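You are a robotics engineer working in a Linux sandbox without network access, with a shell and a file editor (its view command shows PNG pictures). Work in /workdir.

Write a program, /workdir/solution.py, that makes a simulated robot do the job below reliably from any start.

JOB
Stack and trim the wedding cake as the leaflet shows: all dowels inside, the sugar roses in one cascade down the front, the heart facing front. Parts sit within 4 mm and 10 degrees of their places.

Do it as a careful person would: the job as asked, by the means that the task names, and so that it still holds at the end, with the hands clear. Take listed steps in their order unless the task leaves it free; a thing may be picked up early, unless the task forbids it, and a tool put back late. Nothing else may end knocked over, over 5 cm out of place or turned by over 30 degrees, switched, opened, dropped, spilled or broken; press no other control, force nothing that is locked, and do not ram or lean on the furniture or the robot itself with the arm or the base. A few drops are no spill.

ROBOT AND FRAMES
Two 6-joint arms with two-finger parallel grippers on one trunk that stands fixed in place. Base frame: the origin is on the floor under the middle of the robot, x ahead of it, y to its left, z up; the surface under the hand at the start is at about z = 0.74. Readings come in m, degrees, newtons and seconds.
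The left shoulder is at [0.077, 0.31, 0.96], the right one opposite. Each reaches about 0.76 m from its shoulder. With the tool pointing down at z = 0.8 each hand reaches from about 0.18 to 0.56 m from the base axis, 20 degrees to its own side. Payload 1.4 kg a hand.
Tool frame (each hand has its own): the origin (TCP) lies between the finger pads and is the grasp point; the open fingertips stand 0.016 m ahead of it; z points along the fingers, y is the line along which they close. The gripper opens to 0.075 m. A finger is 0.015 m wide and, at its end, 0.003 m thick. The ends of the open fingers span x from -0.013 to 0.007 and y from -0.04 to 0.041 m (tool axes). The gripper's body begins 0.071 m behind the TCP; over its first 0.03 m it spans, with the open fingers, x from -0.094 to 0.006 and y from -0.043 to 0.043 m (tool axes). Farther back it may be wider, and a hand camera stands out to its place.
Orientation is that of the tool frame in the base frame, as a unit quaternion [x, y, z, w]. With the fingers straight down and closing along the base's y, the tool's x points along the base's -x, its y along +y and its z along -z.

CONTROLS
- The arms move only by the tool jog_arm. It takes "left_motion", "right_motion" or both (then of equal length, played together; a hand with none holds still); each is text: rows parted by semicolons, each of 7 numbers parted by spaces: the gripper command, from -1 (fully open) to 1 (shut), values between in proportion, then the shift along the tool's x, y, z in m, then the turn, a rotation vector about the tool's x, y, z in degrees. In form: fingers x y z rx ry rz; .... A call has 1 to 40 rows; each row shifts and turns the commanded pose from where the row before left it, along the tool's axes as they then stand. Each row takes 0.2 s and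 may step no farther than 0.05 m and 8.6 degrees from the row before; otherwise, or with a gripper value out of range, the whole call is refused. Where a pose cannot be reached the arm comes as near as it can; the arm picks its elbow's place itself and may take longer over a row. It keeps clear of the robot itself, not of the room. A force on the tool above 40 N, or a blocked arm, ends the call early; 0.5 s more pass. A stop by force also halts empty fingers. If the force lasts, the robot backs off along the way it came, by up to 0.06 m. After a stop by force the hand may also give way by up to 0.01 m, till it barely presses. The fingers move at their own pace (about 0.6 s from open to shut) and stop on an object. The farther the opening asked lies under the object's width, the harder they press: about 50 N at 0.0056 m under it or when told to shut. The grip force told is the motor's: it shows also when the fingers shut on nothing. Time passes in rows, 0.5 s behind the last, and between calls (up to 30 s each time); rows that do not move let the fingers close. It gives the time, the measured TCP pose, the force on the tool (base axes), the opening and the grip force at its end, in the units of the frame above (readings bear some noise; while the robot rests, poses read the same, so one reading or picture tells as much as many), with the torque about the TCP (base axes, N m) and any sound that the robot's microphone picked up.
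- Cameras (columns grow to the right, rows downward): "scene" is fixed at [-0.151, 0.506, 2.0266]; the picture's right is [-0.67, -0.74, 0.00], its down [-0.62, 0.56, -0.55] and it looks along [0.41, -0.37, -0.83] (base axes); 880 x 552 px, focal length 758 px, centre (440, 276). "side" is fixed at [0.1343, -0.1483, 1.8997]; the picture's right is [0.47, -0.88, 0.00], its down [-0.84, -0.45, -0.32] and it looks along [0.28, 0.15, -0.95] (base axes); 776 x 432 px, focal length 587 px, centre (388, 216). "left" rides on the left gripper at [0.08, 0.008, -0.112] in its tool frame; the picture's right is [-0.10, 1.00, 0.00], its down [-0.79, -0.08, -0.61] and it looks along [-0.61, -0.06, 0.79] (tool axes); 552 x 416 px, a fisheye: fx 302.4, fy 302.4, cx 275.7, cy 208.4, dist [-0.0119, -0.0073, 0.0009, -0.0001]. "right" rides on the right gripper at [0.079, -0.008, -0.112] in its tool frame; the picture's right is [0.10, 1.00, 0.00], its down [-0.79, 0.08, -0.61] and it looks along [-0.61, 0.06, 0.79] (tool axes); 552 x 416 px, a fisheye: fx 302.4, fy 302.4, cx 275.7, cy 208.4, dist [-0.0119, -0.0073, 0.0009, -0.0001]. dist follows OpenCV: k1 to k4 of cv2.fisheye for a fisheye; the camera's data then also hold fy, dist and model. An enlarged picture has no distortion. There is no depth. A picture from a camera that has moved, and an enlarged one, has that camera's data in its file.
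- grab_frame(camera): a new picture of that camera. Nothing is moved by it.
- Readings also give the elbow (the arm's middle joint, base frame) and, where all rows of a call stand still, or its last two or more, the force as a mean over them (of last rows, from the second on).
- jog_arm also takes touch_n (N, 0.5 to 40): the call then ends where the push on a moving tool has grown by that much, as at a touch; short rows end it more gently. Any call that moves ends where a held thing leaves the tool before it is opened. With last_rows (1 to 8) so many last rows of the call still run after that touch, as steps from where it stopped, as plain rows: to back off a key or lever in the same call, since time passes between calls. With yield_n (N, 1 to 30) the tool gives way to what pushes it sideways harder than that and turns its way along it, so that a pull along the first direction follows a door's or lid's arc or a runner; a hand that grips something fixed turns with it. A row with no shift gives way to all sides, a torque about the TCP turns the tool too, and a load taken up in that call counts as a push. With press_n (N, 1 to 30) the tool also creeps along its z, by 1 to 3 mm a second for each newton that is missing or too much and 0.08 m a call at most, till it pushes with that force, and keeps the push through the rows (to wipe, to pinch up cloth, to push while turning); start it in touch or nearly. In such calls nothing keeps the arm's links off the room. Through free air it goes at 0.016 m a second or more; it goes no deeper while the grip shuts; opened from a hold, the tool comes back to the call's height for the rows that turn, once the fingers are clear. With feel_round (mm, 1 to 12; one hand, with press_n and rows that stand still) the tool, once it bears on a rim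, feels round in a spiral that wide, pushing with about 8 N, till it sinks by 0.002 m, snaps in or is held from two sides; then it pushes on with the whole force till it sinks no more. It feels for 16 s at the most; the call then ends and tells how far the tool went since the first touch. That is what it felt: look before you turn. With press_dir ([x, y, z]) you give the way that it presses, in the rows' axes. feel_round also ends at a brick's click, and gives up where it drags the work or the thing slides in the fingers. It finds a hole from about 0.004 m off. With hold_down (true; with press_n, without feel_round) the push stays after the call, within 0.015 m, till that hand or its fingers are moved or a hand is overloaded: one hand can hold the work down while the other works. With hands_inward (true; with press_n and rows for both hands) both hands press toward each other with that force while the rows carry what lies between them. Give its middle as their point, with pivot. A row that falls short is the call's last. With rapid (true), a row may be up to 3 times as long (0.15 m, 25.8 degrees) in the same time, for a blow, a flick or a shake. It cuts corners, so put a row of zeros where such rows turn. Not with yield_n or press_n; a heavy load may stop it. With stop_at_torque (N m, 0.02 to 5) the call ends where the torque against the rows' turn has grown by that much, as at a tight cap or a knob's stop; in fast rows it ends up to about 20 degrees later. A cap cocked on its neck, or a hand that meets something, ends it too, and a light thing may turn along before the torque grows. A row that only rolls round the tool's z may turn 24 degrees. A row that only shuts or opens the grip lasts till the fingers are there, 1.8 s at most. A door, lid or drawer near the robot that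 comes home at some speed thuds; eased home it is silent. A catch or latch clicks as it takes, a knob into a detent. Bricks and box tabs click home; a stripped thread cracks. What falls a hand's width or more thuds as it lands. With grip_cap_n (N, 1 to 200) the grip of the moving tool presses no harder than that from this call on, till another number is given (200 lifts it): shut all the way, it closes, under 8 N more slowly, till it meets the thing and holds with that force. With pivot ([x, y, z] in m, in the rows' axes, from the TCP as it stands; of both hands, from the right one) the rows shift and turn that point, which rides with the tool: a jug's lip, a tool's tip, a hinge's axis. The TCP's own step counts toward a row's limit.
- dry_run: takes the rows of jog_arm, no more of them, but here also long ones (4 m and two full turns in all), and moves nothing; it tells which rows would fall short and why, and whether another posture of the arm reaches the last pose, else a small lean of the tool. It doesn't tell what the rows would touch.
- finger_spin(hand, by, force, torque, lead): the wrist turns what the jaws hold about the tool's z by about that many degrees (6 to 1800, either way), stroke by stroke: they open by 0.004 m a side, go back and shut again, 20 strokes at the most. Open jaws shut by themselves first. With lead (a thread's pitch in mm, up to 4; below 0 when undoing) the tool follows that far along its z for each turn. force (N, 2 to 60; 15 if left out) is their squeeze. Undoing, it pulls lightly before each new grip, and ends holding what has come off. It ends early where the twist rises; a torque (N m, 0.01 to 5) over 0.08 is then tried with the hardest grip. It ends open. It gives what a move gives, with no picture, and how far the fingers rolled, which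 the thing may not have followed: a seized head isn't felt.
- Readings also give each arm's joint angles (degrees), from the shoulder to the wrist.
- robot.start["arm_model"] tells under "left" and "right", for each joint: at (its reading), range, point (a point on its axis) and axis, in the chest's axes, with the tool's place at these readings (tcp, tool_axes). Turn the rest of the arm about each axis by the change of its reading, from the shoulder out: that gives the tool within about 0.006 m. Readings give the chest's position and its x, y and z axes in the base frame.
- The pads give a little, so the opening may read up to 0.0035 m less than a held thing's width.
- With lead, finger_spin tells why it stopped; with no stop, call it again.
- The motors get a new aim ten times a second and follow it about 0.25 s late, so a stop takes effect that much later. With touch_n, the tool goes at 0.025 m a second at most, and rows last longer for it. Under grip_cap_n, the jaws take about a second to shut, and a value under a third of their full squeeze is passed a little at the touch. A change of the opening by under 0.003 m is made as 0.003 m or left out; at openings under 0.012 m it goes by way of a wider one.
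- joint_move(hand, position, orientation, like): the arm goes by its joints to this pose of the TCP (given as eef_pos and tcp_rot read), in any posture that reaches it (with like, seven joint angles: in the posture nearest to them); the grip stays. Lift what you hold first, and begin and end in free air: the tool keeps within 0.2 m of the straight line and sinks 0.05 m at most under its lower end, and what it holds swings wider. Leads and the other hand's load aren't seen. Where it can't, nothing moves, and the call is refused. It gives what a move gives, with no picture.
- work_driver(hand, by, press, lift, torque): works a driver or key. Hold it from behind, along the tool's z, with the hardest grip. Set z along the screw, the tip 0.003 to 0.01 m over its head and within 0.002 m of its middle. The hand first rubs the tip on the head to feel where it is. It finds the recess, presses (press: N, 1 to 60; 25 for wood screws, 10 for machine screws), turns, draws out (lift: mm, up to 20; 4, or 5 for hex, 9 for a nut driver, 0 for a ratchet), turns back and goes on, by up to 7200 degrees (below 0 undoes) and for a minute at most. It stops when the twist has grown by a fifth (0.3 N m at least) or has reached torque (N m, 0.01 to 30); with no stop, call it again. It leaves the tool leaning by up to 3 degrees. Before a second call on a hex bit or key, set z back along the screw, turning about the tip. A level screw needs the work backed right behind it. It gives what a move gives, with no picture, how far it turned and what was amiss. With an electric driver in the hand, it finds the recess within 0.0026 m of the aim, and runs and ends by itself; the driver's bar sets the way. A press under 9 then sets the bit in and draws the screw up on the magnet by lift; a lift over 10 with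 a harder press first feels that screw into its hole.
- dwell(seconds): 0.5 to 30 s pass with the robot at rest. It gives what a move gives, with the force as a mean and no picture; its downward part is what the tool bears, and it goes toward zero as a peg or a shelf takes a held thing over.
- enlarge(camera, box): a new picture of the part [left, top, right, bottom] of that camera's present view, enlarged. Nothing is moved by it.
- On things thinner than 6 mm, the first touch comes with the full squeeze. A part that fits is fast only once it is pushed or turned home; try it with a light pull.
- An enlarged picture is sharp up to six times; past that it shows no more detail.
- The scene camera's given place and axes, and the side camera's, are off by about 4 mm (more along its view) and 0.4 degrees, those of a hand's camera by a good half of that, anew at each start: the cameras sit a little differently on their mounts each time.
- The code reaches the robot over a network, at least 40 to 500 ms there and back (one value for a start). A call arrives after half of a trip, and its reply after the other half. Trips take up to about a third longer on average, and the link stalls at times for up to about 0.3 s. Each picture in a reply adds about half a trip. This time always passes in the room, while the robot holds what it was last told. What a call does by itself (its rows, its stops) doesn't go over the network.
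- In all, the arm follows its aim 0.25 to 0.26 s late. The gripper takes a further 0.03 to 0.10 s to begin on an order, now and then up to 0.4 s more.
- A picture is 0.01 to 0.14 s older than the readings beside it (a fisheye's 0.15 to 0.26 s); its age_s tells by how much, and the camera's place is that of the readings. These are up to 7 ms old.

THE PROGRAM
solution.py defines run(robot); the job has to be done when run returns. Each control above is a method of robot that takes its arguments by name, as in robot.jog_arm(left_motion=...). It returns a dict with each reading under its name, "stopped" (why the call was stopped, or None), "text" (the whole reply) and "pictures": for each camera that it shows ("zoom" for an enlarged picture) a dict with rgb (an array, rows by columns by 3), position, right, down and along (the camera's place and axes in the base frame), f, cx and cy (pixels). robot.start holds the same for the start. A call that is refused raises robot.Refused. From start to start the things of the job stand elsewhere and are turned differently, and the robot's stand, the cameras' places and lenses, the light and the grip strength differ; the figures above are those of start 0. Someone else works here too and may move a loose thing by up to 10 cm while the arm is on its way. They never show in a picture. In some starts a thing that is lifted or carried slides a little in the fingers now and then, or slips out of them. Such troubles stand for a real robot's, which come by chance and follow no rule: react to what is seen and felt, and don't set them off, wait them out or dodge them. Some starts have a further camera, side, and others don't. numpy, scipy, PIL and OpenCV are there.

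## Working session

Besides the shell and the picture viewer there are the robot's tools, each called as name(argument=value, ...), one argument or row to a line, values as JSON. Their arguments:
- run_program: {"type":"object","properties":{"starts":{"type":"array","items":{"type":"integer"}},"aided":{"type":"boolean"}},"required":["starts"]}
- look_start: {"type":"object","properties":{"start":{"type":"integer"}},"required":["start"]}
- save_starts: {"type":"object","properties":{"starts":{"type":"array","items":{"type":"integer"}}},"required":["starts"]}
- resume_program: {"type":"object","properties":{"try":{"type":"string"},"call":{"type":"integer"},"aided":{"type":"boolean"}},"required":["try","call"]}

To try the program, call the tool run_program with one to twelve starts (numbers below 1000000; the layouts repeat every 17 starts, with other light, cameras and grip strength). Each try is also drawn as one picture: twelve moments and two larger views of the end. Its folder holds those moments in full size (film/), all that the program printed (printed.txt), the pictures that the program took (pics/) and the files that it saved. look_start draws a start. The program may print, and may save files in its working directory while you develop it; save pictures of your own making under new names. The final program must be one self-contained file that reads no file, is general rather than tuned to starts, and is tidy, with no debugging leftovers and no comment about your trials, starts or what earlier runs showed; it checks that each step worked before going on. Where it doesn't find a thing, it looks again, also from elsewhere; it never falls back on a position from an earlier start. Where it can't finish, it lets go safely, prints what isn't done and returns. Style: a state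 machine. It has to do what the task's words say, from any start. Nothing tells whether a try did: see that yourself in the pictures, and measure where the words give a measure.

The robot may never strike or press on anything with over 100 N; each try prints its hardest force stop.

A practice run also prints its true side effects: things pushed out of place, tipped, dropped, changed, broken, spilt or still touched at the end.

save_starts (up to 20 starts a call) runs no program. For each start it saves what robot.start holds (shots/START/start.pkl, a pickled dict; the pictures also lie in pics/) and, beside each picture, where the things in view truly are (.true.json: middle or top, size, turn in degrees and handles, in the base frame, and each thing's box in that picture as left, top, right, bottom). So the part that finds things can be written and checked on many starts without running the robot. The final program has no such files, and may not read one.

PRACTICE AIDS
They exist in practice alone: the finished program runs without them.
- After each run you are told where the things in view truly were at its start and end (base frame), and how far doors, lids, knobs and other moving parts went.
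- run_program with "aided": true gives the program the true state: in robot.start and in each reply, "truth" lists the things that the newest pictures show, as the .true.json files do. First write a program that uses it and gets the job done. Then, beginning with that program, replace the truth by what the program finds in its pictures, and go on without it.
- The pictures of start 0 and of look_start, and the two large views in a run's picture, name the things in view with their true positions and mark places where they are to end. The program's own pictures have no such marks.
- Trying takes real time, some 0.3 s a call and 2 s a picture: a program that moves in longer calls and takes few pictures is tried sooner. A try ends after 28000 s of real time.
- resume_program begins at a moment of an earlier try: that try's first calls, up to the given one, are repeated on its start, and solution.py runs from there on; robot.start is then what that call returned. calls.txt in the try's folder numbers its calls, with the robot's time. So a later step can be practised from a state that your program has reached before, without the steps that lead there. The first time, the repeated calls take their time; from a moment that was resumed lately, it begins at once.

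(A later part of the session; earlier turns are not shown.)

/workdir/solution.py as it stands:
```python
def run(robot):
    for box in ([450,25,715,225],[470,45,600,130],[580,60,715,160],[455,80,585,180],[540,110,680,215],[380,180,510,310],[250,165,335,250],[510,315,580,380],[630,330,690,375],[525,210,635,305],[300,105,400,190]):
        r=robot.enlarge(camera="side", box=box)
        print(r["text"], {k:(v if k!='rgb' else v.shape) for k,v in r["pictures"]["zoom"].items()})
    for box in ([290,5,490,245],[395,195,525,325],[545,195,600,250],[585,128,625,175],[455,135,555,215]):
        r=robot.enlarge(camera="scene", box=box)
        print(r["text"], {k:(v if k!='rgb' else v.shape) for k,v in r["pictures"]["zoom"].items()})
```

View /workdir/my/m1.png

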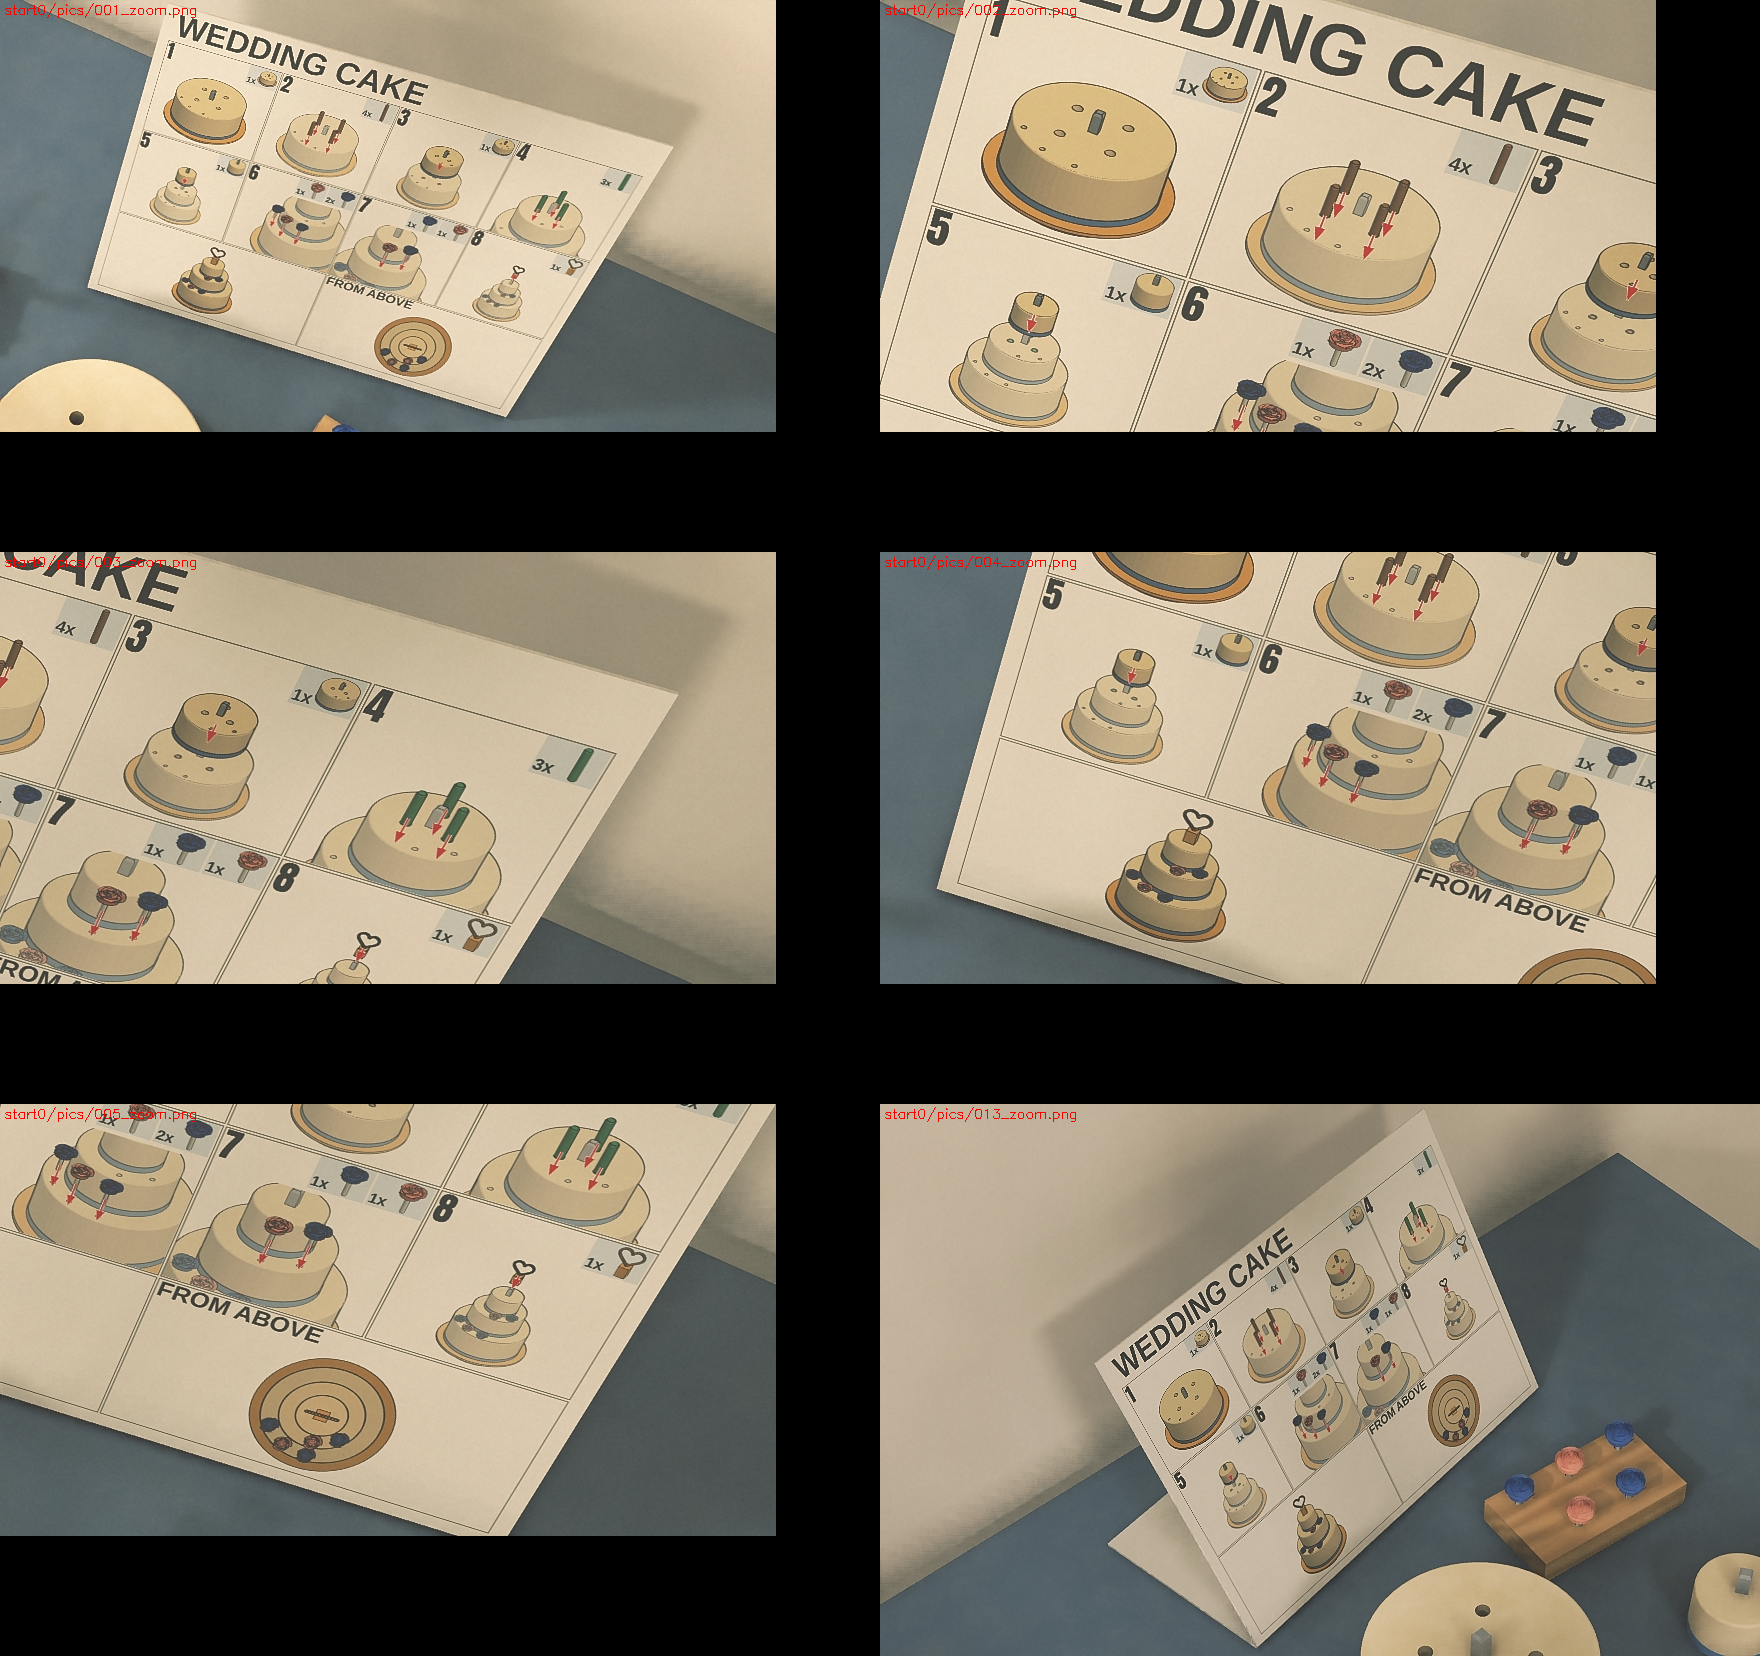

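View /workdir/my/m2.png

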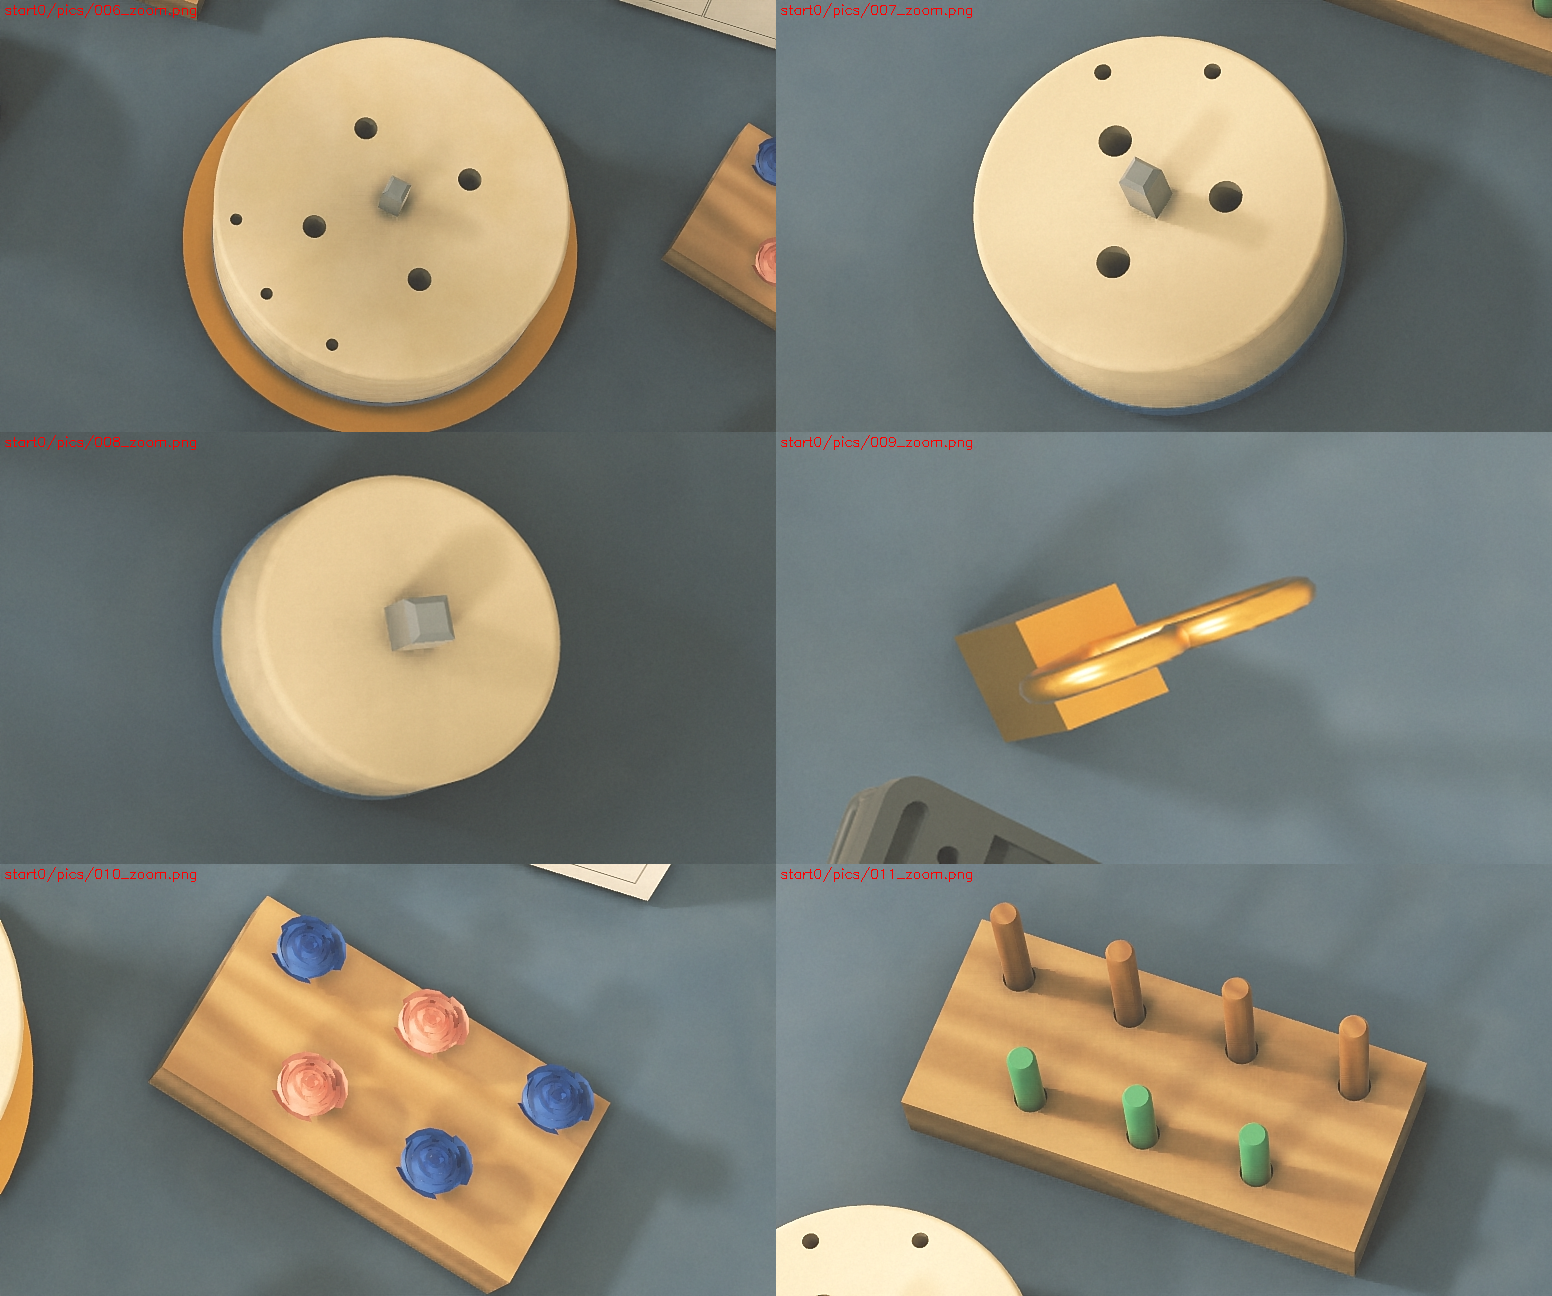

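View /workdir/my/m3.png

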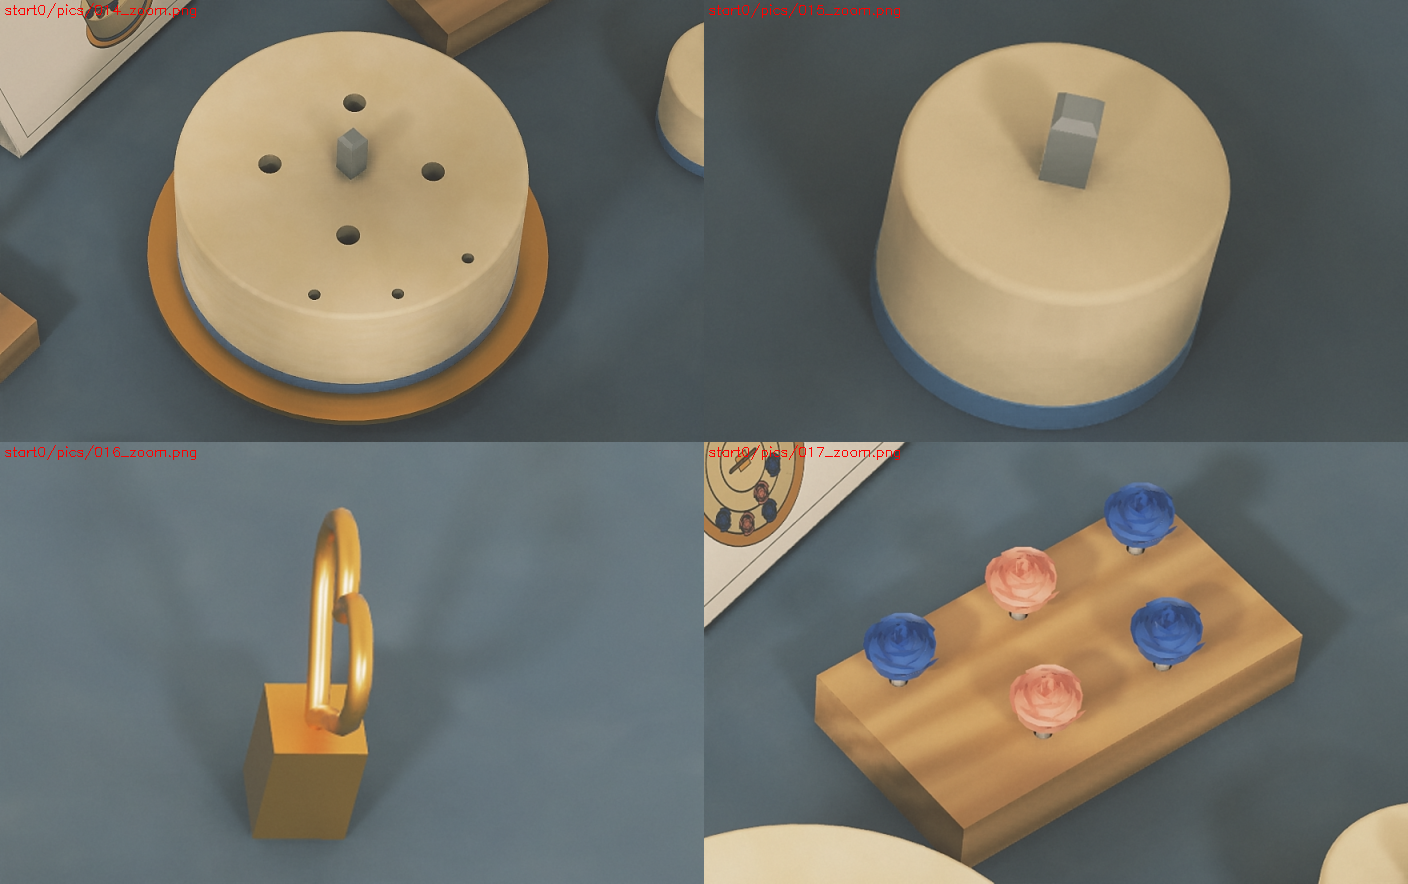

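View /workdir/runs/002_start0/film.png

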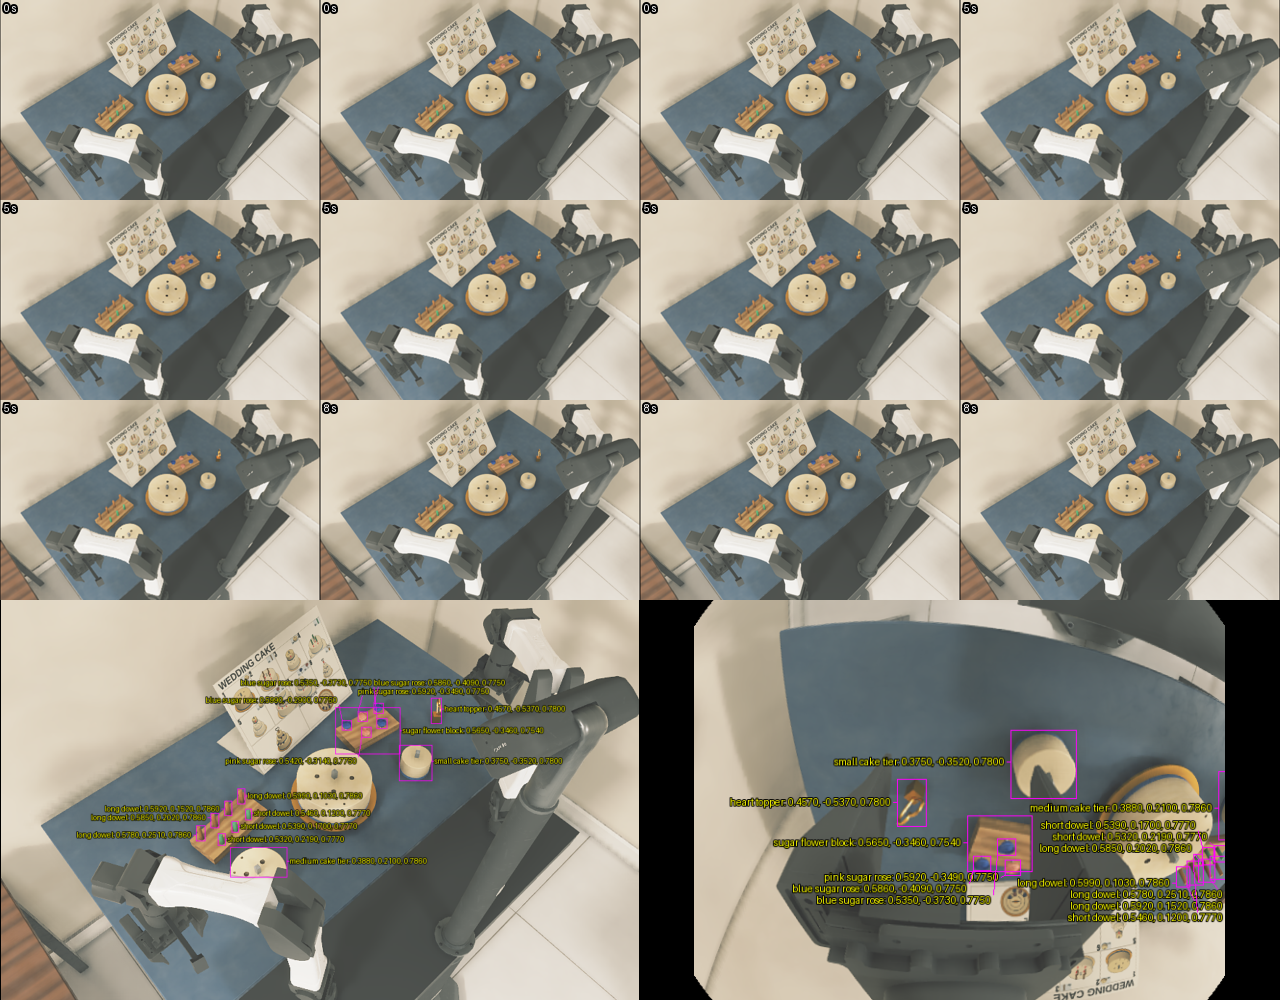

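```bash
cd /workdir; python3 - <<'E'
import pickle,json,numpy as np
np.set_printoptions(precision=3,suppress=True,linewidth=200)
for s in range(17):
    d=pickle.load(open(f'shots/{s}/start.pkl','rb'))
    p=d['pictures']
    print(s,list(p),d['chest position'],d['left_eef_pos'],d['right_eef_pos'],d['left_tcp_rot'])
    for c in p:
        print('    ',c,p[c]['position'],p[c]['along'],p[c]['f'],p[c]['cx'],p[c]['cy'],p[c]['rgb'].shape, p[c].get('dist'))
E
cat shots/2/pics/*scene.true.json | python3 -c "import json,sys; d=json.load(sys.stdin); print([t for t in d['things'] if 'large' in t['name']]); print(d.keys())"
```

```text
0 ['scene', 'right', 'left', 'side'] [-0.0001, 0.0, 0.9599] [0.2736, 0.4542, 1.0071] [0.2527, -0.4733, 1.0067] [-0.004, 1.0, 0.005, -0.001]
     scene [-0.151  0.506  2.027] [ 0.412 -0.371 -0.832] 758.3 440.0 276.0 (552, 880, 3) None
     right [ 0.173 -0.478  1.119] [ 0.608  0.04  -0.793] 302.4 275.7 208.4 (416, 552, 3) [-0.012 -0.007  0.001 -0.   ]
     left [0.194 0.46  1.119] [ 0.608 -0.047 -0.792] 302.4 275.7 208.4 (416, 552, 3) [-0.012 -0.007  0.001 -0.   ]
     side [ 0.134 -0.148  1.9  ] [ 0.279  0.149 -0.949] 586.8 388.0 216.0 (432, 776, 3) None
1 ['scene', 'right', 'left', 'side'] [0.0, -0.0001, 0.9598] [0.1944, 0.5236, 1.0099] [0.3995, -0.2964, 0.8855] [-0.002, 1.0, 0.006, 0.004]
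     scene [0.709 0.741 1.574] [-0.342 -0.567 -0.749] 641.8 440.0 276.0 (552, 880, 3) None
     right [ 0.319 -0.306  0.996] [ 0.618  0.077 -0.782] 302.4 275.7 208.4 (416, 552, 3) [-0.012 -0.007  0.001 -0.   ]
     left [0.114 0.53  1.121] [ 0.615 -0.047 -0.787] 302.4 275.7 208.4 (416, 552, 3) [-0.012 -0.007  0.001 -0.   ]
     side [0.092 0.234 1.862] [ 0.32  -0.085 -0.944] 593.5 388.0 216.0 (432, 776, 3) None
2 ['scene', 'right', 'left', 'side'] [-0.0001, 0.0001, 0.9601] [0.2751, 0.4417, 1.0085] [0.3073, -0.1327, 1.0094] [-0.002, 1.0, 0.001, -0.002]
     scene [ 0.318 -0.877  1.415] [ 0.138  0.781 -0.609] 591.6 440.0 276.0 (552, 880, 3) None
     right [ 0.227 -0.141  1.121] [ 0.615  0.06  -0.787] 302.4 275.7 208.4 (416, 552, 3) [-0.012 -0.007  0.001 -0.   ]
     left [0.196 0.449 1.121] [ 0.606 -0.056 -0.793] 302.4 275.7 208.4 (416, 552, 3) [-0.012 -0.007  0.001 -0.   ]
     side [ 0.203 -0.027  1.896] [ 0.226  0.045 -0.973] 593.5 388.0 216.0 (432, 776, 3) None
3 ['scene', 'right', 'left', 'side'] [-0.0, -0.0, 0.96] [0.2655, 0.4558, 1.0079] [0.2561, -0.4689, 1.0088] [-0.001, 1.0, 0.009, -0.004]
     scene [ 0.413 -0.808  1.558] [-0.031  0.677 -0.736] 529.7 440.0 276.0 (552, 880, 3) None
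     right [ 0.177 -0.473  1.121] [ 0.606  0.04  -0.794] 302.4 275.7 208.4 (416, 552, 3) [-0.012 -0.007  0.001 -0.   ]
     left [0.187 0.462 1.121] [ 0.602 -0.043 -0.798] 302.4 275.7 208.4 (416, 552, 3) [-0.012 -0.007  0.001 -0.   ]
     side [ 0.046 -0.168  1.865] [ 0.348  0.16  -0.924] 593.5 388.0 216.0 (432, 776, 3) None
4 ['scene', 'right', 'left', 'side'] [-0.0001, 0.0001, 0.96] [0.2754, 0.4455, 1.0087] [0.2504, -0.4805, 1.0068] [-0.001, 1.0, 0.007, -0.001]
     scene [0.261 0.67  1.59 ] [ 0.192 -0.71  -0.677] 758.3 440.0 276.0 (552, 880, 3) None
     right [ 0.171 -0.486  1.119] [ 0.609  0.047 -0.791] 302.4 275.7 208.4 (416, 552, 3) [-0.012 -0.007  0.001 -0.   ]
     left [0.196 0.452 1.121] [ 0.607 -0.046 -0.793] 302.4 275.7 208.4 (416, 552, 3) [-0.012 -0.007  0.001 -0.   ]
     side [0.481 0.021 1.943] [-0.059 -0.025 -0.998] 487.0 388.0 216.0 (432, 776, 3) None
5 ['scene', 'right', 'left', 'side'] [-0.0002, 0.0001, 0.96] [0.2716, 0.4542, 1.0071] [0.2521, -0.473, 1.0078] [-0.002, 1.0, 0.005, -0.005]
     scene [0.113 0.476 1.731] [ 0.325 -0.507 -0.798] 736.0 440.0 276.0 (552, 880, 3) None
     right [ 0.174 -0.479  1.121] [ 0.596  0.051 -0.801] 302.4 275.7 208.4 (416, 552, 3) [-0.012 -0.007  0.001 -0.   ]
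     left [0.193 0.46  1.12 ] [ 0.601 -0.048 -0.798] 302.4 275.7 208.4 (416, 552, 3) [-0.012 -0.007  0.001 -0.   ]
     side [ 0.113 -0.138  1.866] [ 0.294  0.164 -0.942] 525.0 388.0 216.0 (432, 776, 3) None
6 ['scene', 'right', 'left', 'side'] [0.0, -0.0001, 0.96] [0.2543, 0.4679, 1.0066] [0.2701, -0.4574, 1.0072] [-0.002, 1.0, 0.002, -0.001]
     scene [ 0.763 -0.511  1.693] [-0.381  0.428 -0.82 ] 647.8 440.0 276.0 (552, 880, 3) None
     right [ 0.192 -0.463  1.12 ] [ 0.602  0.043 -0.797] 302.4 275.7 208.4 (416, 552, 3) [-0.012 -0.007  0.001 -0.   ]
     left [0.175 0.475 1.119] [ 0.609 -0.054 -0.791] 302.4 275.7 208.4 (416, 552, 3) [-0.012 -0.007  0.001 -0.   ]
     side [0.087 0.051 1.873] [ 0.317 -0.06  -0.947] 593.5 388.0 216.0 (432, 776, 3) None
7 ['scene', 'right', 'left', 'side'] [0.0001, -0.0001, 0.96] [0.2239, 0.5066, 1.0082] [0.2924, -0.418, 1.007] [-0.003, 1.0, 0.009, -0.006]
     scene [ 0.372 -0.735  1.497] [ 0.047  0.76  -0.648] 633.6 440.0 276.0 (552, 880, 3) None
     right [ 0.214 -0.424  1.119] [ 0.604  0.045 -0.796] 302.4 275.7 208.4 (416, 552, 3) [-0.012 -0.007  0.001 -0.   ]
     left [0.146 0.512 1.121] [ 0.601 -0.042 -0.798] 302.4 275.7 208.4 (416, 552, 3) [-0.012 -0.007  0.001 -0.   ]
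     side [0.113 0.151 1.852] [ 0.281 -0.143 -0.949] 587.8 388.0 216.0 (432, 776, 3) None
8 ['scene', 'right', 'left', 'side'] [0.0, 0.0001, 0.96] [0.2756, 0.4505, 1.0081] [0.2984, -0.1487, 1.0094] [-0.003, 1.0, 0.001, 0.002]
     scene [0.712 1.064 1.652] [-0.21  -0.794 -0.57 ] 758.3 440.0 276.0 (552, 880, 3) None
     right [ 0.218 -0.159  1.121] [ 0.614  0.075 -0.786] 302.4 275.7 208.4 (416, 552, 3) [-0.012 -0.007  0.001 -0.   ]
     left [0.196 0.458 1.12 ] [ 0.613 -0.054 -0.788] 302.4 275.7 208.4 (416, 552, 3) [-0.012 -0.007  0.001 -0.   ]
     side [ 0.195 -0.111  1.923] [ 0.196  0.088 -0.977] 509.2 388.0 216.0 (432, 776, 3) None
9 ['scene', 'right', 'left', 'side'] [0.0, 0.0001, 0.9599] [0.2589, 0.4603, 1.0323] [0.2662, -0.4627, 1.0078] [-0.002, 1.0, 0.004, 0.003]
     scene [ 0.261 -0.653  1.672] [ 0.202  0.567 -0.799] 573.8 440.0 276.0 (552, 880, 3) None
     right [ 0.186 -0.47   1.119] [ 0.611  0.054 -0.789] 302.4 275.7 208.4 (416, 552, 3) [-0.012 -0.007  0.001 -0.   ]
     left [0.179 0.467 1.144] [ 0.614 -0.051 -0.788] 302.4 275.7 208.4 (416, 552, 3) [-0.012 -0.007  0.001 -0.   ]
     side [-0.045 -0.161  2.175] [ 0.36   0.135 -0.923] 593.5 388.0 216.0 (432, 776, 3) None
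10 ['scene', 'right', 'left', 'side'] [0.0, -0.0, 0.9601] [0.2178, 0.5105, 1.0079] [0.2953, -0.4082, 1.0073] [-0.002, 1.0, 0.008, -0.005]
     scene [0.192 0.663 1.651] [ 0.222 -0.59  -0.776] 758.3 440.0 276.0 (552, 880, 3) None
     right [ 0.216 -0.415  1.12 ] [ 0.603  0.057 -0.795] 302.4 275.7 208.4 (416, 552, 3) [-0.012 -0.007  0.001 -0.   ]
     left [0.139 0.516 1.121] [ 0.602 -0.044 -0.798] 302.4 275.7 208.4 (416, 552, 3) [-0.012 -0.007  0.001 -0.   ]
     side [ 0.126 -0.083  1.874] [ 0.278  0.115 -0.954] 570.0 388.0 216.0 (432, 776, 3) None
11 ['scene', 'right', 'left', 'side'] [0.0, 0.0001, 0.9601] [0.2721, 0.4458, 1.0057] [0.249, -0.4775, 1.0092] [-0.002, 1.0, 0.009, -0.006]
     scene [ 0.284 -0.636  1.661] [ 0.188  0.549 -0.814] 580.0 440.0 276.0 (552, 880, 3) None
     right [ 0.169 -0.484  1.121] [ 0.613  0.052 -0.788] 302.4 275.7 208.4 (416, 552, 3) [-0.012 -0.007  0.001 -0.   ]
     left [0.193 0.451 1.118] [ 0.599 -0.044 -0.8  ] 302.4 275.7 208.4 (416, 552, 3) [-0.012 -0.007  0.001 -0.   ]
     side [ 0.113 -0.013  1.851] [ 0.347 -0.004 -0.938] 570.5 388.0 216.0 (432, 776, 3) None
12 ['scene', 'right', 'left', 'side'] [-0.0, -0.0001, 0.9599] [0.2688, 0.4492, 1.0068] [0.2525, -0.4754, 1.0082] [-0.002, 1.0, 0.007, -0.006]
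     scene [ 0.747 -0.678  1.553] [-0.322  0.574 -0.753] 576.2 440.0 276.0 (552, 880, 3) None
     right [ 0.174 -0.481  1.121] [ 0.602  0.044 -0.797] 302.4 275.7 208.4 (416, 552, 3) [-0.012 -0.007  0.001 -0.   ]
     left [0.191 0.456 1.12 ] [ 0.598 -0.047 -0.8  ] 302.4 275.7 208.4 (416, 552, 3) [-0.012 -0.007  0.001 -0.   ]
     side [ 0.196 -0.052  1.873] [ 0.223  0.066 -0.973] 548.5 388.0 216.0 (432, 776, 3) None
13 ['scene', 'right', 'left', 'side'] [0.0001, -0.0, 0.9599] [0.2573, 0.4732, 1.0069] [0.2633, -0.0786, 1.0096] [-0.004, 1.0, 0.007, -0.001]
     scene [0.581 0.653 1.641] [-0.214 -0.61  -0.763] 725.0 440.0 276.0 (552, 880, 3) None
     right [ 0.182 -0.087  1.12 ] [ 0.62   0.065 -0.782] 302.4 275.7 208.4 (416, 552, 3) [-0.012 -0.007  0.001 -0.   ]
     left [0.177 0.478 1.119] [ 0.608 -0.046 -0.793] 302.4 275.7 208.4 (416, 552, 3) [-0.012 -0.007  0.001 -0.   ]
     side [-0.057 -0.901  1.327] [ 0.476  0.733 -0.486] 514.4 388.0 216.0 (432, 776, 3) None
14 ['scene', 'right', 'left', 'side'] [0.0001, 0.0, 0.9601] [0.2523, 0.4762, 1.0084] [0.2715, -0.4507, 1.0072] [-0.002, 1.0, 0.01, -0.004]
     scene [ 0.777 -0.908  1.878] [-0.219  0.629 -0.746] 758.3 440.0 276.0 (552, 880, 3) None
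     right [ 0.192 -0.456  1.119] [ 0.607  0.045 -0.794] 302.4 275.7 208.4 (416, 552, 3) [-0.012 -0.007  0.001 -0.   ]
     left [0.174 0.481 1.121] [ 0.603 -0.041 -0.797] 302.4 275.7 208.4 (416, 552, 3) [-0.012 -0.007  0.001 -0.   ]
     side [-0.289 -0.967  1.372] [ 0.584  0.724 -0.368] 593.5 388.0 216.0 (432, 776, 3) None
15 ['scene', 'right', 'left', 'side'] [-0.0, 0.0, 0.9599] [0.2371, 0.4957, 1.0078] [0.265, -0.0612, 1.0101] [-0.003, 1.0, 0.005, -0.003]
     scene [ 0.391 -0.642  1.69 ] [ 0.115  0.58  -0.806] 529.7 440.0 276.0 (552, 880, 3) None
     right [ 0.186 -0.07   1.122] [ 0.61   0.077 -0.789] 302.4 275.7 208.4 (416, 552, 3) [-0.012 -0.007  0.001 -0.   ]
     left [0.158 0.502 1.12 ] [ 0.606 -0.046 -0.794] 302.4 275.7 208.4 (416, 552, 3) [-0.012 -0.007  0.001 -0.   ]
     side [0.775 0.026 1.904] [-0.29   0.008 -0.957] 593.5 388.0 216.0 (432, 776, 3) None
16 ['scene', 'right', 'left', 'side'] [0.0001, 0.0002, 0.9601] [0.2421, 0.4857, 1.0086] [0.2806, -0.4408, 1.0074] [-0.001, 1.0, 0.009, -0.005]
     scene [ 0.508 -0.7    1.642] [-0.109  0.623 -0.775] 554.5 440.0 276.0 (552, 880, 3) None
     right [ 0.201 -0.446  1.119] [ 0.608  0.042 -0.793] 302.4 275.7 208.4 (416, 552, 3) [-0.012 -0.007  0.001 -0.   ]
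     left [0.164 0.491 1.121] [ 0.6   -0.043 -0.799] 302.4 275.7 208.4 (416, 552, 3) [-0.012 -0.007  0.001 -0.   ]
     side [-1.302  2.064  1.834] [ 0.604 -0.722 -0.337] 593.5 388.0 216.0 (432, 776, 3) None
[{'name': 'large cake tier', 'centre': [0.45, -0.1, 0.81], 'size': [0.236, 0.236, 0.14], 'yaw': -90.0, 'tilt': 0, 'foot_top_z': [0.74, 0.88], 'box': [365, 224, 502, 344]}]
dict_keys(['time_s', 'things'])
```

```bash
cd /workdir; cat > tools/g0.py <<'E'
import json,cv2,numpy as np,pickle
np.set_printoptions(precision=4,suppress=True,linewidth=200)
def load(p):
    c=json.load(open(p+'.json')); c['img']=cv2.imread(p+'.png')
    c['R']=np.array([c['right'],c['down'],c['along']]).T; c['p']=np.array(c['position']); return c
def ray(c,u,v):
    d=c['R']@np.array([(u-c['cx'])/c['f'],(v-c['cy'])/c['f'],1]); return d/np.linalg.norm(d)
def hit(c,u,v,z):
    d=ray(c,u,v); return c['p']+d*(z-c['p'][2])/d[2]
def holes(c):
    g=cv2.GaussianBlur(c['img'][:,:,2],(0,0),0.8)
    m=(g<140).astype(np.uint8)
    cs,_=cv2.findContours(m,cv2.RETR_LIST,cv2.CHAIN_APPROX_NONE)
    o=[]
    for k in cs:
        if 20<len(k)<200:
            e=cv2.fitEllipse(k); 
            if cv2.contourArea(k)>0.9*np.pi/4*e[1][0]*e[1][1]: o.append(e)
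    return o
P='runs/002_start0/pics/'
for n,z in(('006',0.85),('014',0.85),('007',0.804)):
    c=load(P+n+'_zoom')
    H=[]
    for e in holes(c):
        p=hit(c,*e[0],z); d=(p-c['p'])@c['R'][:,2]
        print(n,np.round(e[0],1),p,'dia',round((max(e[1])+1)*d/c['f']*1000,1))
        H.append((p,max(e[1])))
    mx=max(h[1] for h in H)
    cen=np.mean([h[0] for h in H if h[1]>0.75*mx],0)
    print(cen)
    for h in H:
        q=h[0]-cen; print('   r %.4f ang %.1f'%(np.hypot(*q[:2]),np.degrees(np.arctan2(q[1],q[0]))))
d=pickle.load(open('shots/0/start.pkl','rb'))
for h in('left','right'):
    m=d['arm_model'][h]; p=np.array(m['point']); print(np.linalg.norm(p[3]-p[1]),np.linalg.norm(p[4]-p[3]), np.degrees(np.arctan2(np.hypot(*(p[3]-p[1])[:2]),(p[3]-p[1])[2])),np.degrees(np.arctan2(np.hypot(*(p[4]-p[3])[:2]),(p[4]-p[3])[2])),m['at'])
    R=np.array(m['tool_axes']).T
    print(R.T@(np.array(m['tcp'])-p[6]),R.T@(np.array(m['tcp'])-p[5]),R.T@(np.array(m['tcp'])-p[4]))
E
python3 tools/g0.py
```

```text
006 [331.6 344.2] [ 0.3627 -0.1089  0.85  ] dia 6.8
006 [266.  293.2] [ 0.3712 -0.0641  0.85  ] dia 6.5
006 [418.9 279.1] [ 0.418 -0.135  0.85 ] dia 13.2
006 [313.9 226.1] [ 0.4177 -0.07    0.85  ] dia 13.1
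006 [235.6 219. ] [ 0.4009 -0.0296  0.85  ] dia 6.8
006 [469.1 179.3] [ 0.483  -0.1346  0.85  ] dia 13.0
006 [365.2 128. ] [ 0.4827 -0.0696  0.85  ] dia 13.0
[ 0.4504 -0.1023  0.85  ]
   r 0.0879 ang -175.7
   r 0.0879 ang 154.3
   r 0.0460 ang -134.7
   r 0.0459 ang 135.3
   r 0.0879 ang 124.2
   r 0.0459 ang -44.7
   r 0.0460 ang 45.3
014 [392.5 368. ] [ 0.4115 -0.0224  0.85  ] dia 6.9
014 [496.9 366.9] [ 0.3814 -0.0567  0.85  ] dia 6.7
014 [584.3 322.6] [ 0.3726 -0.1015  0.85  ] dia 7.1
014 [434.7 293.5] [ 0.4282 -0.063   0.85  ] dia 13.4
014 [540.9 214.3] [ 0.428  -0.1281  0.85  ] dia 13.4
014 [336.9 205. ] [ 0.4935 -0.0631  0.85  ] dia 13.2
014 [441.2 196.6] [ 0.4654 -0.1014  0.85  ] dia 29.5
014 [442.6 128.5] [ 0.4934 -0.1282  0.85  ] dia 13.2
[ 0.4654 -0.1014  0.85  ]
   r 0.0956 ang 124.3
   r 0.0951 ang 152.0
   r 0.0927 ang -179.9
   r 0.0534 ang 134.1
   r 0.0459 ang -144.4
   r 0.0475 ang 53.7
   r 0.0000 ang 0.0
   r 0.0388 ang -43.8
007 [336.8 262.2] [0.3575 0.2061 0.804 ] dia 12.8
007 [449.  196.8] [0.4011 0.1814 0.804 ] dia 12.9
007 [381.7 192.4] [0.3903 0.2055 0.804 ] dia 18.0
007 [338.7 140.8] [0.4008 0.2315 0.804 ] dia 12.9
007 [326.4  71.9] [0.4234 0.251  0.804 ] dia 6.5
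007 [435.9  71.2] [0.444  0.2129 0.804 ] dia 6.6
[0.3903 0.2055 0.804 ]
   r 0.0328 ang 179.1
   r 0.0264 ang -65.9
   r 0.0000 ang 0.0
   r 0.0280 ang 68.0
   r 0.0562 ang 53.9
   r 0.0542 ang 7.8
0.26404859401254155 0.2522237498730046 6.2083611346473555 84.33442522986556 [-30.65, 6.2, 0.0, 91.88, 81.68, 90.59, -30.3]
[0.044 0.    0.131] [ 0.0782 -0.02    0.1663] [ 0.0436 -0.0007  0.2403]
0.26404062187474103 0.25227370057142307 4.292418828649429 84.65498880543569 [-35.67, 4.3, 0.0, 94.1, 81.01, 91.06, -35.33]
[ 0.044  -0.      0.1309] [0.0762 0.0228 0.1662] [0.0432 0.0011 0.2402]
```

```bash
cd /workdir; cat > tools/base.py <<'E'
import time, pickle
import numpy as np, cv2
from scipy.spatial.transform import Rotation as Rot
np.set_printoptions(precision=4,suppress=True,linewidth=200)
SIDE={'left':1,'right':-1}
def tool_axes(az, lean):
    a,t=np.radians(az),np.radians(lean)
    r=np.array([np.cos(a),np.sin(a),0]); n=np.array([-r[1],r[0],0]); u=np.array([0,0,1.])
    return np.array([-np.cos(t)*r-np.sin(t)*u,n,np.sin(t)*r-np.cos(t)*u]).T
def ik(hand,p,R):
    w=p-R@np.array([0.044,0,0.1664])-np.array([0.06,0.3*SIDE[hand],0.96])
    az=np.arctan2(w[1],w[0]); r=np.array([np.cos(az),np.sin(az),0]); n=np.array([-r[1],r[0],0]); u=np.array([0,0,1.])
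    z=R[:,2]; beta=np.arcsin(z@n); phi=np.arctan2(z@r,z@u)%(2*np.pi)
    ax=np.cos(phi)*r-np.sin(phi)*u
    roll=np.arctan2(R[:,0]@np.cross(z,ax),R[:,0]@ax)
    h=w@r-0.02-0.0738*np.sin(phi); v=w[2]-0.0738*np.cos(phi); d=np.hypot(h,v)
    l1,l2=0.26404,0.25225
    if d>l1+l2: return None,d
    el=np.arccos((d*d-l1*l1-l2*l2)/(2*l1*l2)); sh=np.arctan2(h,v)-np.arctan2(l2*np.sin(el),l1+l2*np.cos(el))
    q=np.degrees([az,sh,el,phi-sh-el,beta,roll]); q[2]+=13.75; q[3]-=13.75
    return q,d
class Arm:
    def __init__(s,robot,hand):
        s.robot,s.hand=robot,hand; s.read(robot.start); s.cp,s.cR=s.p.copy(),s.R.copy(); s.g=-1
    def read(s,r):
        h=s.hand; s.p=np.array(r[h+'_eef_pos']); s.R=Rot.from_quat(r[h+'_tcp_rot']).as_matrix(); s.F=np.array(r[h+'_force']); s.q=np.array(r[h+'_joint angles']); s.w=r[h+'_grip_width']; s.last=r
    def rows(s,p,R,step=0.03,turn=7,n=1):
        rv=Rot.from_matrix(s.cR.T@R).as_rotvec(); n=max(n,int(np.ceil(np.linalg.norm(p-s.cp)/step)),int(np.ceil(np.degrees(np.linalg.norm(rv))/turn)))
        dp=(p-s.cp)/n; dR=Rot.from_rotvec(rv/n).as_matrix(); o=[]
        for i in range(n):
            o.append([s.g,*(s.cR.T@dp),*np.degrees(rv/n)]); s.cp=s.cp+dp; s.cR=s.cR@dR
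        return o
    def send(s,rows,**kw):
        r=s.robot.jog_arm(**{s.hand+'_motion':'; '.join(' '.join('%.6f'%v for v in row) for row in rows)},**kw); s.read(r); return r
    def go(s,p,R=None,step=0.03,hold=0,n=1,**kw):
        R=s.cR if R is None else R
        return s.send(s.rows(np.array(p,float),R,step,n=n)+[[s.g,0,0,0,0,0,0]]*hold,**kw)
    def rep(s,tag=''):
        print(tag,'t',s.last['time'],'cmd',s.cp,'err mm',np.round((s.p-s.cp)*1000,1),'rot',np.round(np.degrees(Rot.from_matrix(s.R@s.cR.T).as_rotvec()),2),'F',s.F,'q',s.q,'w',s.w,s.last['stopped'] or '')
E
cat > tools/e1.py <<'E'
def run(robot):
    import os; print(os.getcwd(), os.listdir('.'), os.path.exists('/workdir/tools'))
    L=Arm(robot,'left'); Rr=Arm(robot,'right')
    r=L.go([0.33,0.2,1.05],tool_axes(-20,30)); print(r['text'],list(r),list(r.get('pictures',{})))
    L.rep()
    P=np.array([0.418,-0.065,0.93]); R=tool_axes(-45,45); print(ik('left',P,R))
    t=time.time(); L.go(P,R); L.rep(); print('real',time.time()-t)
    t=time.time(); r=robot.grab_frame(camera='left'); print('real',time.time()-t); print(r['text'],list(r))
    t=time.time(); r=robot.enlarge(camera='left',box=[176,130,376,280]); print('real',time.time()-t); print(r['text'],{k:(v if k!='rgb' else v.shape) for k,v in r["pictures"]["zoom"].items()})
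    robot.grab_frame(camera='scene'); robot.grab_frame(camera='side')
    r=robot.dwell(seconds=1); L.read(r); L.rep('dwell')
    for d in ([1,0,0],[0,1,0],[0,0,1]):
        for s in (1,1,1,1,1,1,-1,-1,-1,-1,-1,-1):
            L.go(L.cp+np.array(d)*0.001*s); L.rep(str(d))
    print(robot.dry_run(left_motion='-1 0 0 0.3 0 0 0'))
    L.g=1; L.go(L.cp,n=3); L.rep()
    r=robot.grab_frame(camera='left')
    r=robot.enlarge(camera='left',box=[176,130,376,280])
E
cat tools/base.py tools/e1.py > solution.py
```

```text
(no output)
```

run_program(
  starts=[0],
  aided=true,
)

```text
start 0: the program ran to its end; ended at 50 s after 47 calls; force stops 0; side effects: none; picture: runs/003_start0/film.png
truly, at the start (base frame, m): long dowel middle [0.578, 0.251, 0.786], turned -82.0 degrees; long dowel middle [0.585, 0.202, 0.786], turned -82.0 degrees; long dowel middle [0.592, 0.152, 0.786], turned -82.0 degrees; long dowel middle [0.599, 0.103, 0.786], turned -82.0 degrees; medium cake tier middle [0.388, 0.21, 0.786], turned 90.0 degrees; short dowel middle [0.532, 0.219, 0.777], turned -82.0 degrees; short dowel middle [0.539, 0.17, 0.777], turned -82.0 degrees; short dowel middle [0.546, 0.12, 0.777], turned -82.0 degrees; small cake tier middle [0.375, -0.352, 0.78], turned -147.0 degrees; blue sugar rose middle [0.599, -0.29, 0.775], turned -96.0 degrees; pink sugar rose middle [0.592, -0.349, 0.775], turned -96.0 degrees; blue sugar rose middle [0.586, -0.409, 0.775], turned -96.0 degrees; pink sugar rose middle [0.542, -0.314, 0.775], turned -96.0 degrees; blue sugar rose middle [0.535, -0.373, 0.775], turned -96.0 degrees; heart topper middle [0.457, -0.537, 0.78], turned 138.0 degrees; sugar flower block middle [0.565, -0.346, 0.754], turned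 -96.0 degrees
truly, at the end (base frame, m): long dowel middle [0.578, 0.251, 0.786], turned -82.0 degrees; long dowel middle [0.585, 0.202, 0.786], turned -82.0 degrees; long dowel middle [0.592, 0.152, 0.786], turned -82.0 degrees; long dowel middle [0.599, 0.103, 0.786], turned -82.0 degrees; medium cake tier middle [0.388, 0.21, 0.786], turned 90.0 degrees; short dowel middle [0.532, 0.219, 0.777], turned -82.0 degrees; short dowel middle [0.539, 0.17, 0.777], turned -82.0 degrees; short dowel middle [0.546, 0.12, 0.777], turned -82.0 degrees; small cake tier middle [0.375, -0.352, 0.78], turned -147.0 degrees; blue sugar rose middle [0.599, -0.29, 0.775], turned -96.0 degrees; pink sugar rose middle [0.592, -0.349, 0.775], turned -96.0 degrees; blue sugar rose middle [0.586, -0.409, 0.775], turned -96.0 degrees; pink sugar rose middle [0.542, -0.314, 0.775], turned -96.0 degrees; blue sugar rose middle [0.535, -0.373, 0.775], turned -96.0 degrees; heart topper middle [0.457, -0.537, 0.78], turned 138.0 degrees; large cake tier middle [0.45, -0.1, 0.81], turned -90.0 degrees
', 'truth': [{'name': 'long dowel', 'centre': [0.578, 0.251, 0.786], 'size': [0.012, 0.012, 0.076], 'yaw': -82.0, 'tilt': 0, 'foot_top_z': [0.748, 0.824]}, {'name': 'long dowel', 'centre': [0.585, 0.202, 0.786], 'size': [0.012, 0.012, 0.076], 'yaw': -82.0, 'tilt': 0, 'foot_top_z': [0.748, 0.824]}, {'name': 'long dowel', 'centre': [0.592, 0.152, 0.786], 'size': [0.012, 0.012, 0.076], 'yaw': -82.0, 'tilt': 0, 'foot_top_z': [0.748, 0.824]}, {'name': 'long dowel', 'centre': [0.599, 0.103, 0.786], 'size': [0.012, 0.012, 0.076], 'yaw': -82.0, 'tilt': 0, 'foot_top_z': [0.748, 0.824]}, {'name': 'medium cake tier', 'centre': [0.388, 0.21, 0.786], 'size': [0.14, 0.14, 0.092], 'yaw': 90.0, 'tilt': 0, 'foot_top_z':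 [0.74, 0.832]}, {'name': 'short dowel', 'centre': [0.532, 0.219, 0.777], 'size': [0.012, 0.012, 0.058], 'yaw': -82.0, 'tilt': 0, 'foot_top_z': [0.748, 0.806]}, {'name': 'short dowel', 'centre': [0.539, 0.17, 0.777], 'size': [0.012, 0.012, 0.058], 'yaw': -82.0, 'tilt': 0, 'foot_top_z': [0.748, 0.806]}, {'name': 'short dowel', 'centre': [0.546, 0.12, 0.777], 'size': [0.012, 0.012, 0.058], 'yaw': -82.0, 'tilt': 0, 'foot_top_z': [0.748, 0.806]}, {'name': 'small cake tier', 'centre': [0.375, -0.352, 0.78], 'size': [0.085, 0.085, 0.08], 'yaw': -147.0, 'tilt': 0, 'foot_top_z': [0.74, 0.82]}, {'name': 'blue sugar rose', 'centre': [0.599, -0.29, 0.775], 'size': [0.031, 0.031, 0.046], 'yaw': -96.0, 'tilt': 0, 'foot_top_z': [0.752, 0.798]}, {'name': 'pink sugar rose', 'centre': [0.592, -0.349, 0.775], 'size': [0.031, 0.031, 0.046], 'yaw': -96.0, 'tilt': 0, 'foot_top_z': [0.752, 0.798]}, {'name': 'blue sugar rose', 'centre': [0.586, -0.409, 0.775], 'size': [0.031, 0.031, 0.046], 'yaw': -96.0, 'tilt': 0, 'foot_top_z': [0.752, 0.798]}, {'name': 'pink sugar rose', 'centre': [0.542, -0.314, 0.775], 'size': [0.031, 0.031, 0.046], 'yaw': -96.0, 'tilt': 0, 'foot_top_z': [0.752, 0.798]}, {'name': 'blue sugar rose', 'centre': [0.535, -0.373, 0.775], 'size': [0.031, 0.031, 0.046], 'yaw': -96.0, 'tilt': 0, 'foot_top_z': [0.752, 0.798]}, {'name': 'heart topper', 'centre': [0.457, -0.537, 0.78], 'size': [0.061, 0.022, 0.081], 'yaw': 138.0, 'tilt': 0, 'foot_top_z': [0.74, 0.821]}, {'name': 'large cake tier', 'centre': [0.45, -0.1, 0.81], 'size': [0.236, 0.236, 0.14], 'yaw': -90.0, 'tilt': 0, 'foot_top_z': [0.74, 0.88]}], 'pictures': {}}
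 t 49.0 cmd [ 0.418 -0.065  0.93 ] err mm [-0.3  0.1  0.7] rot [ 0.05 -0.21  0.11] F [ 0.5 -0.6  1. ] q [45.7 24.4  0.  95.2 15.3 90.7  0.5] w 0.0
```

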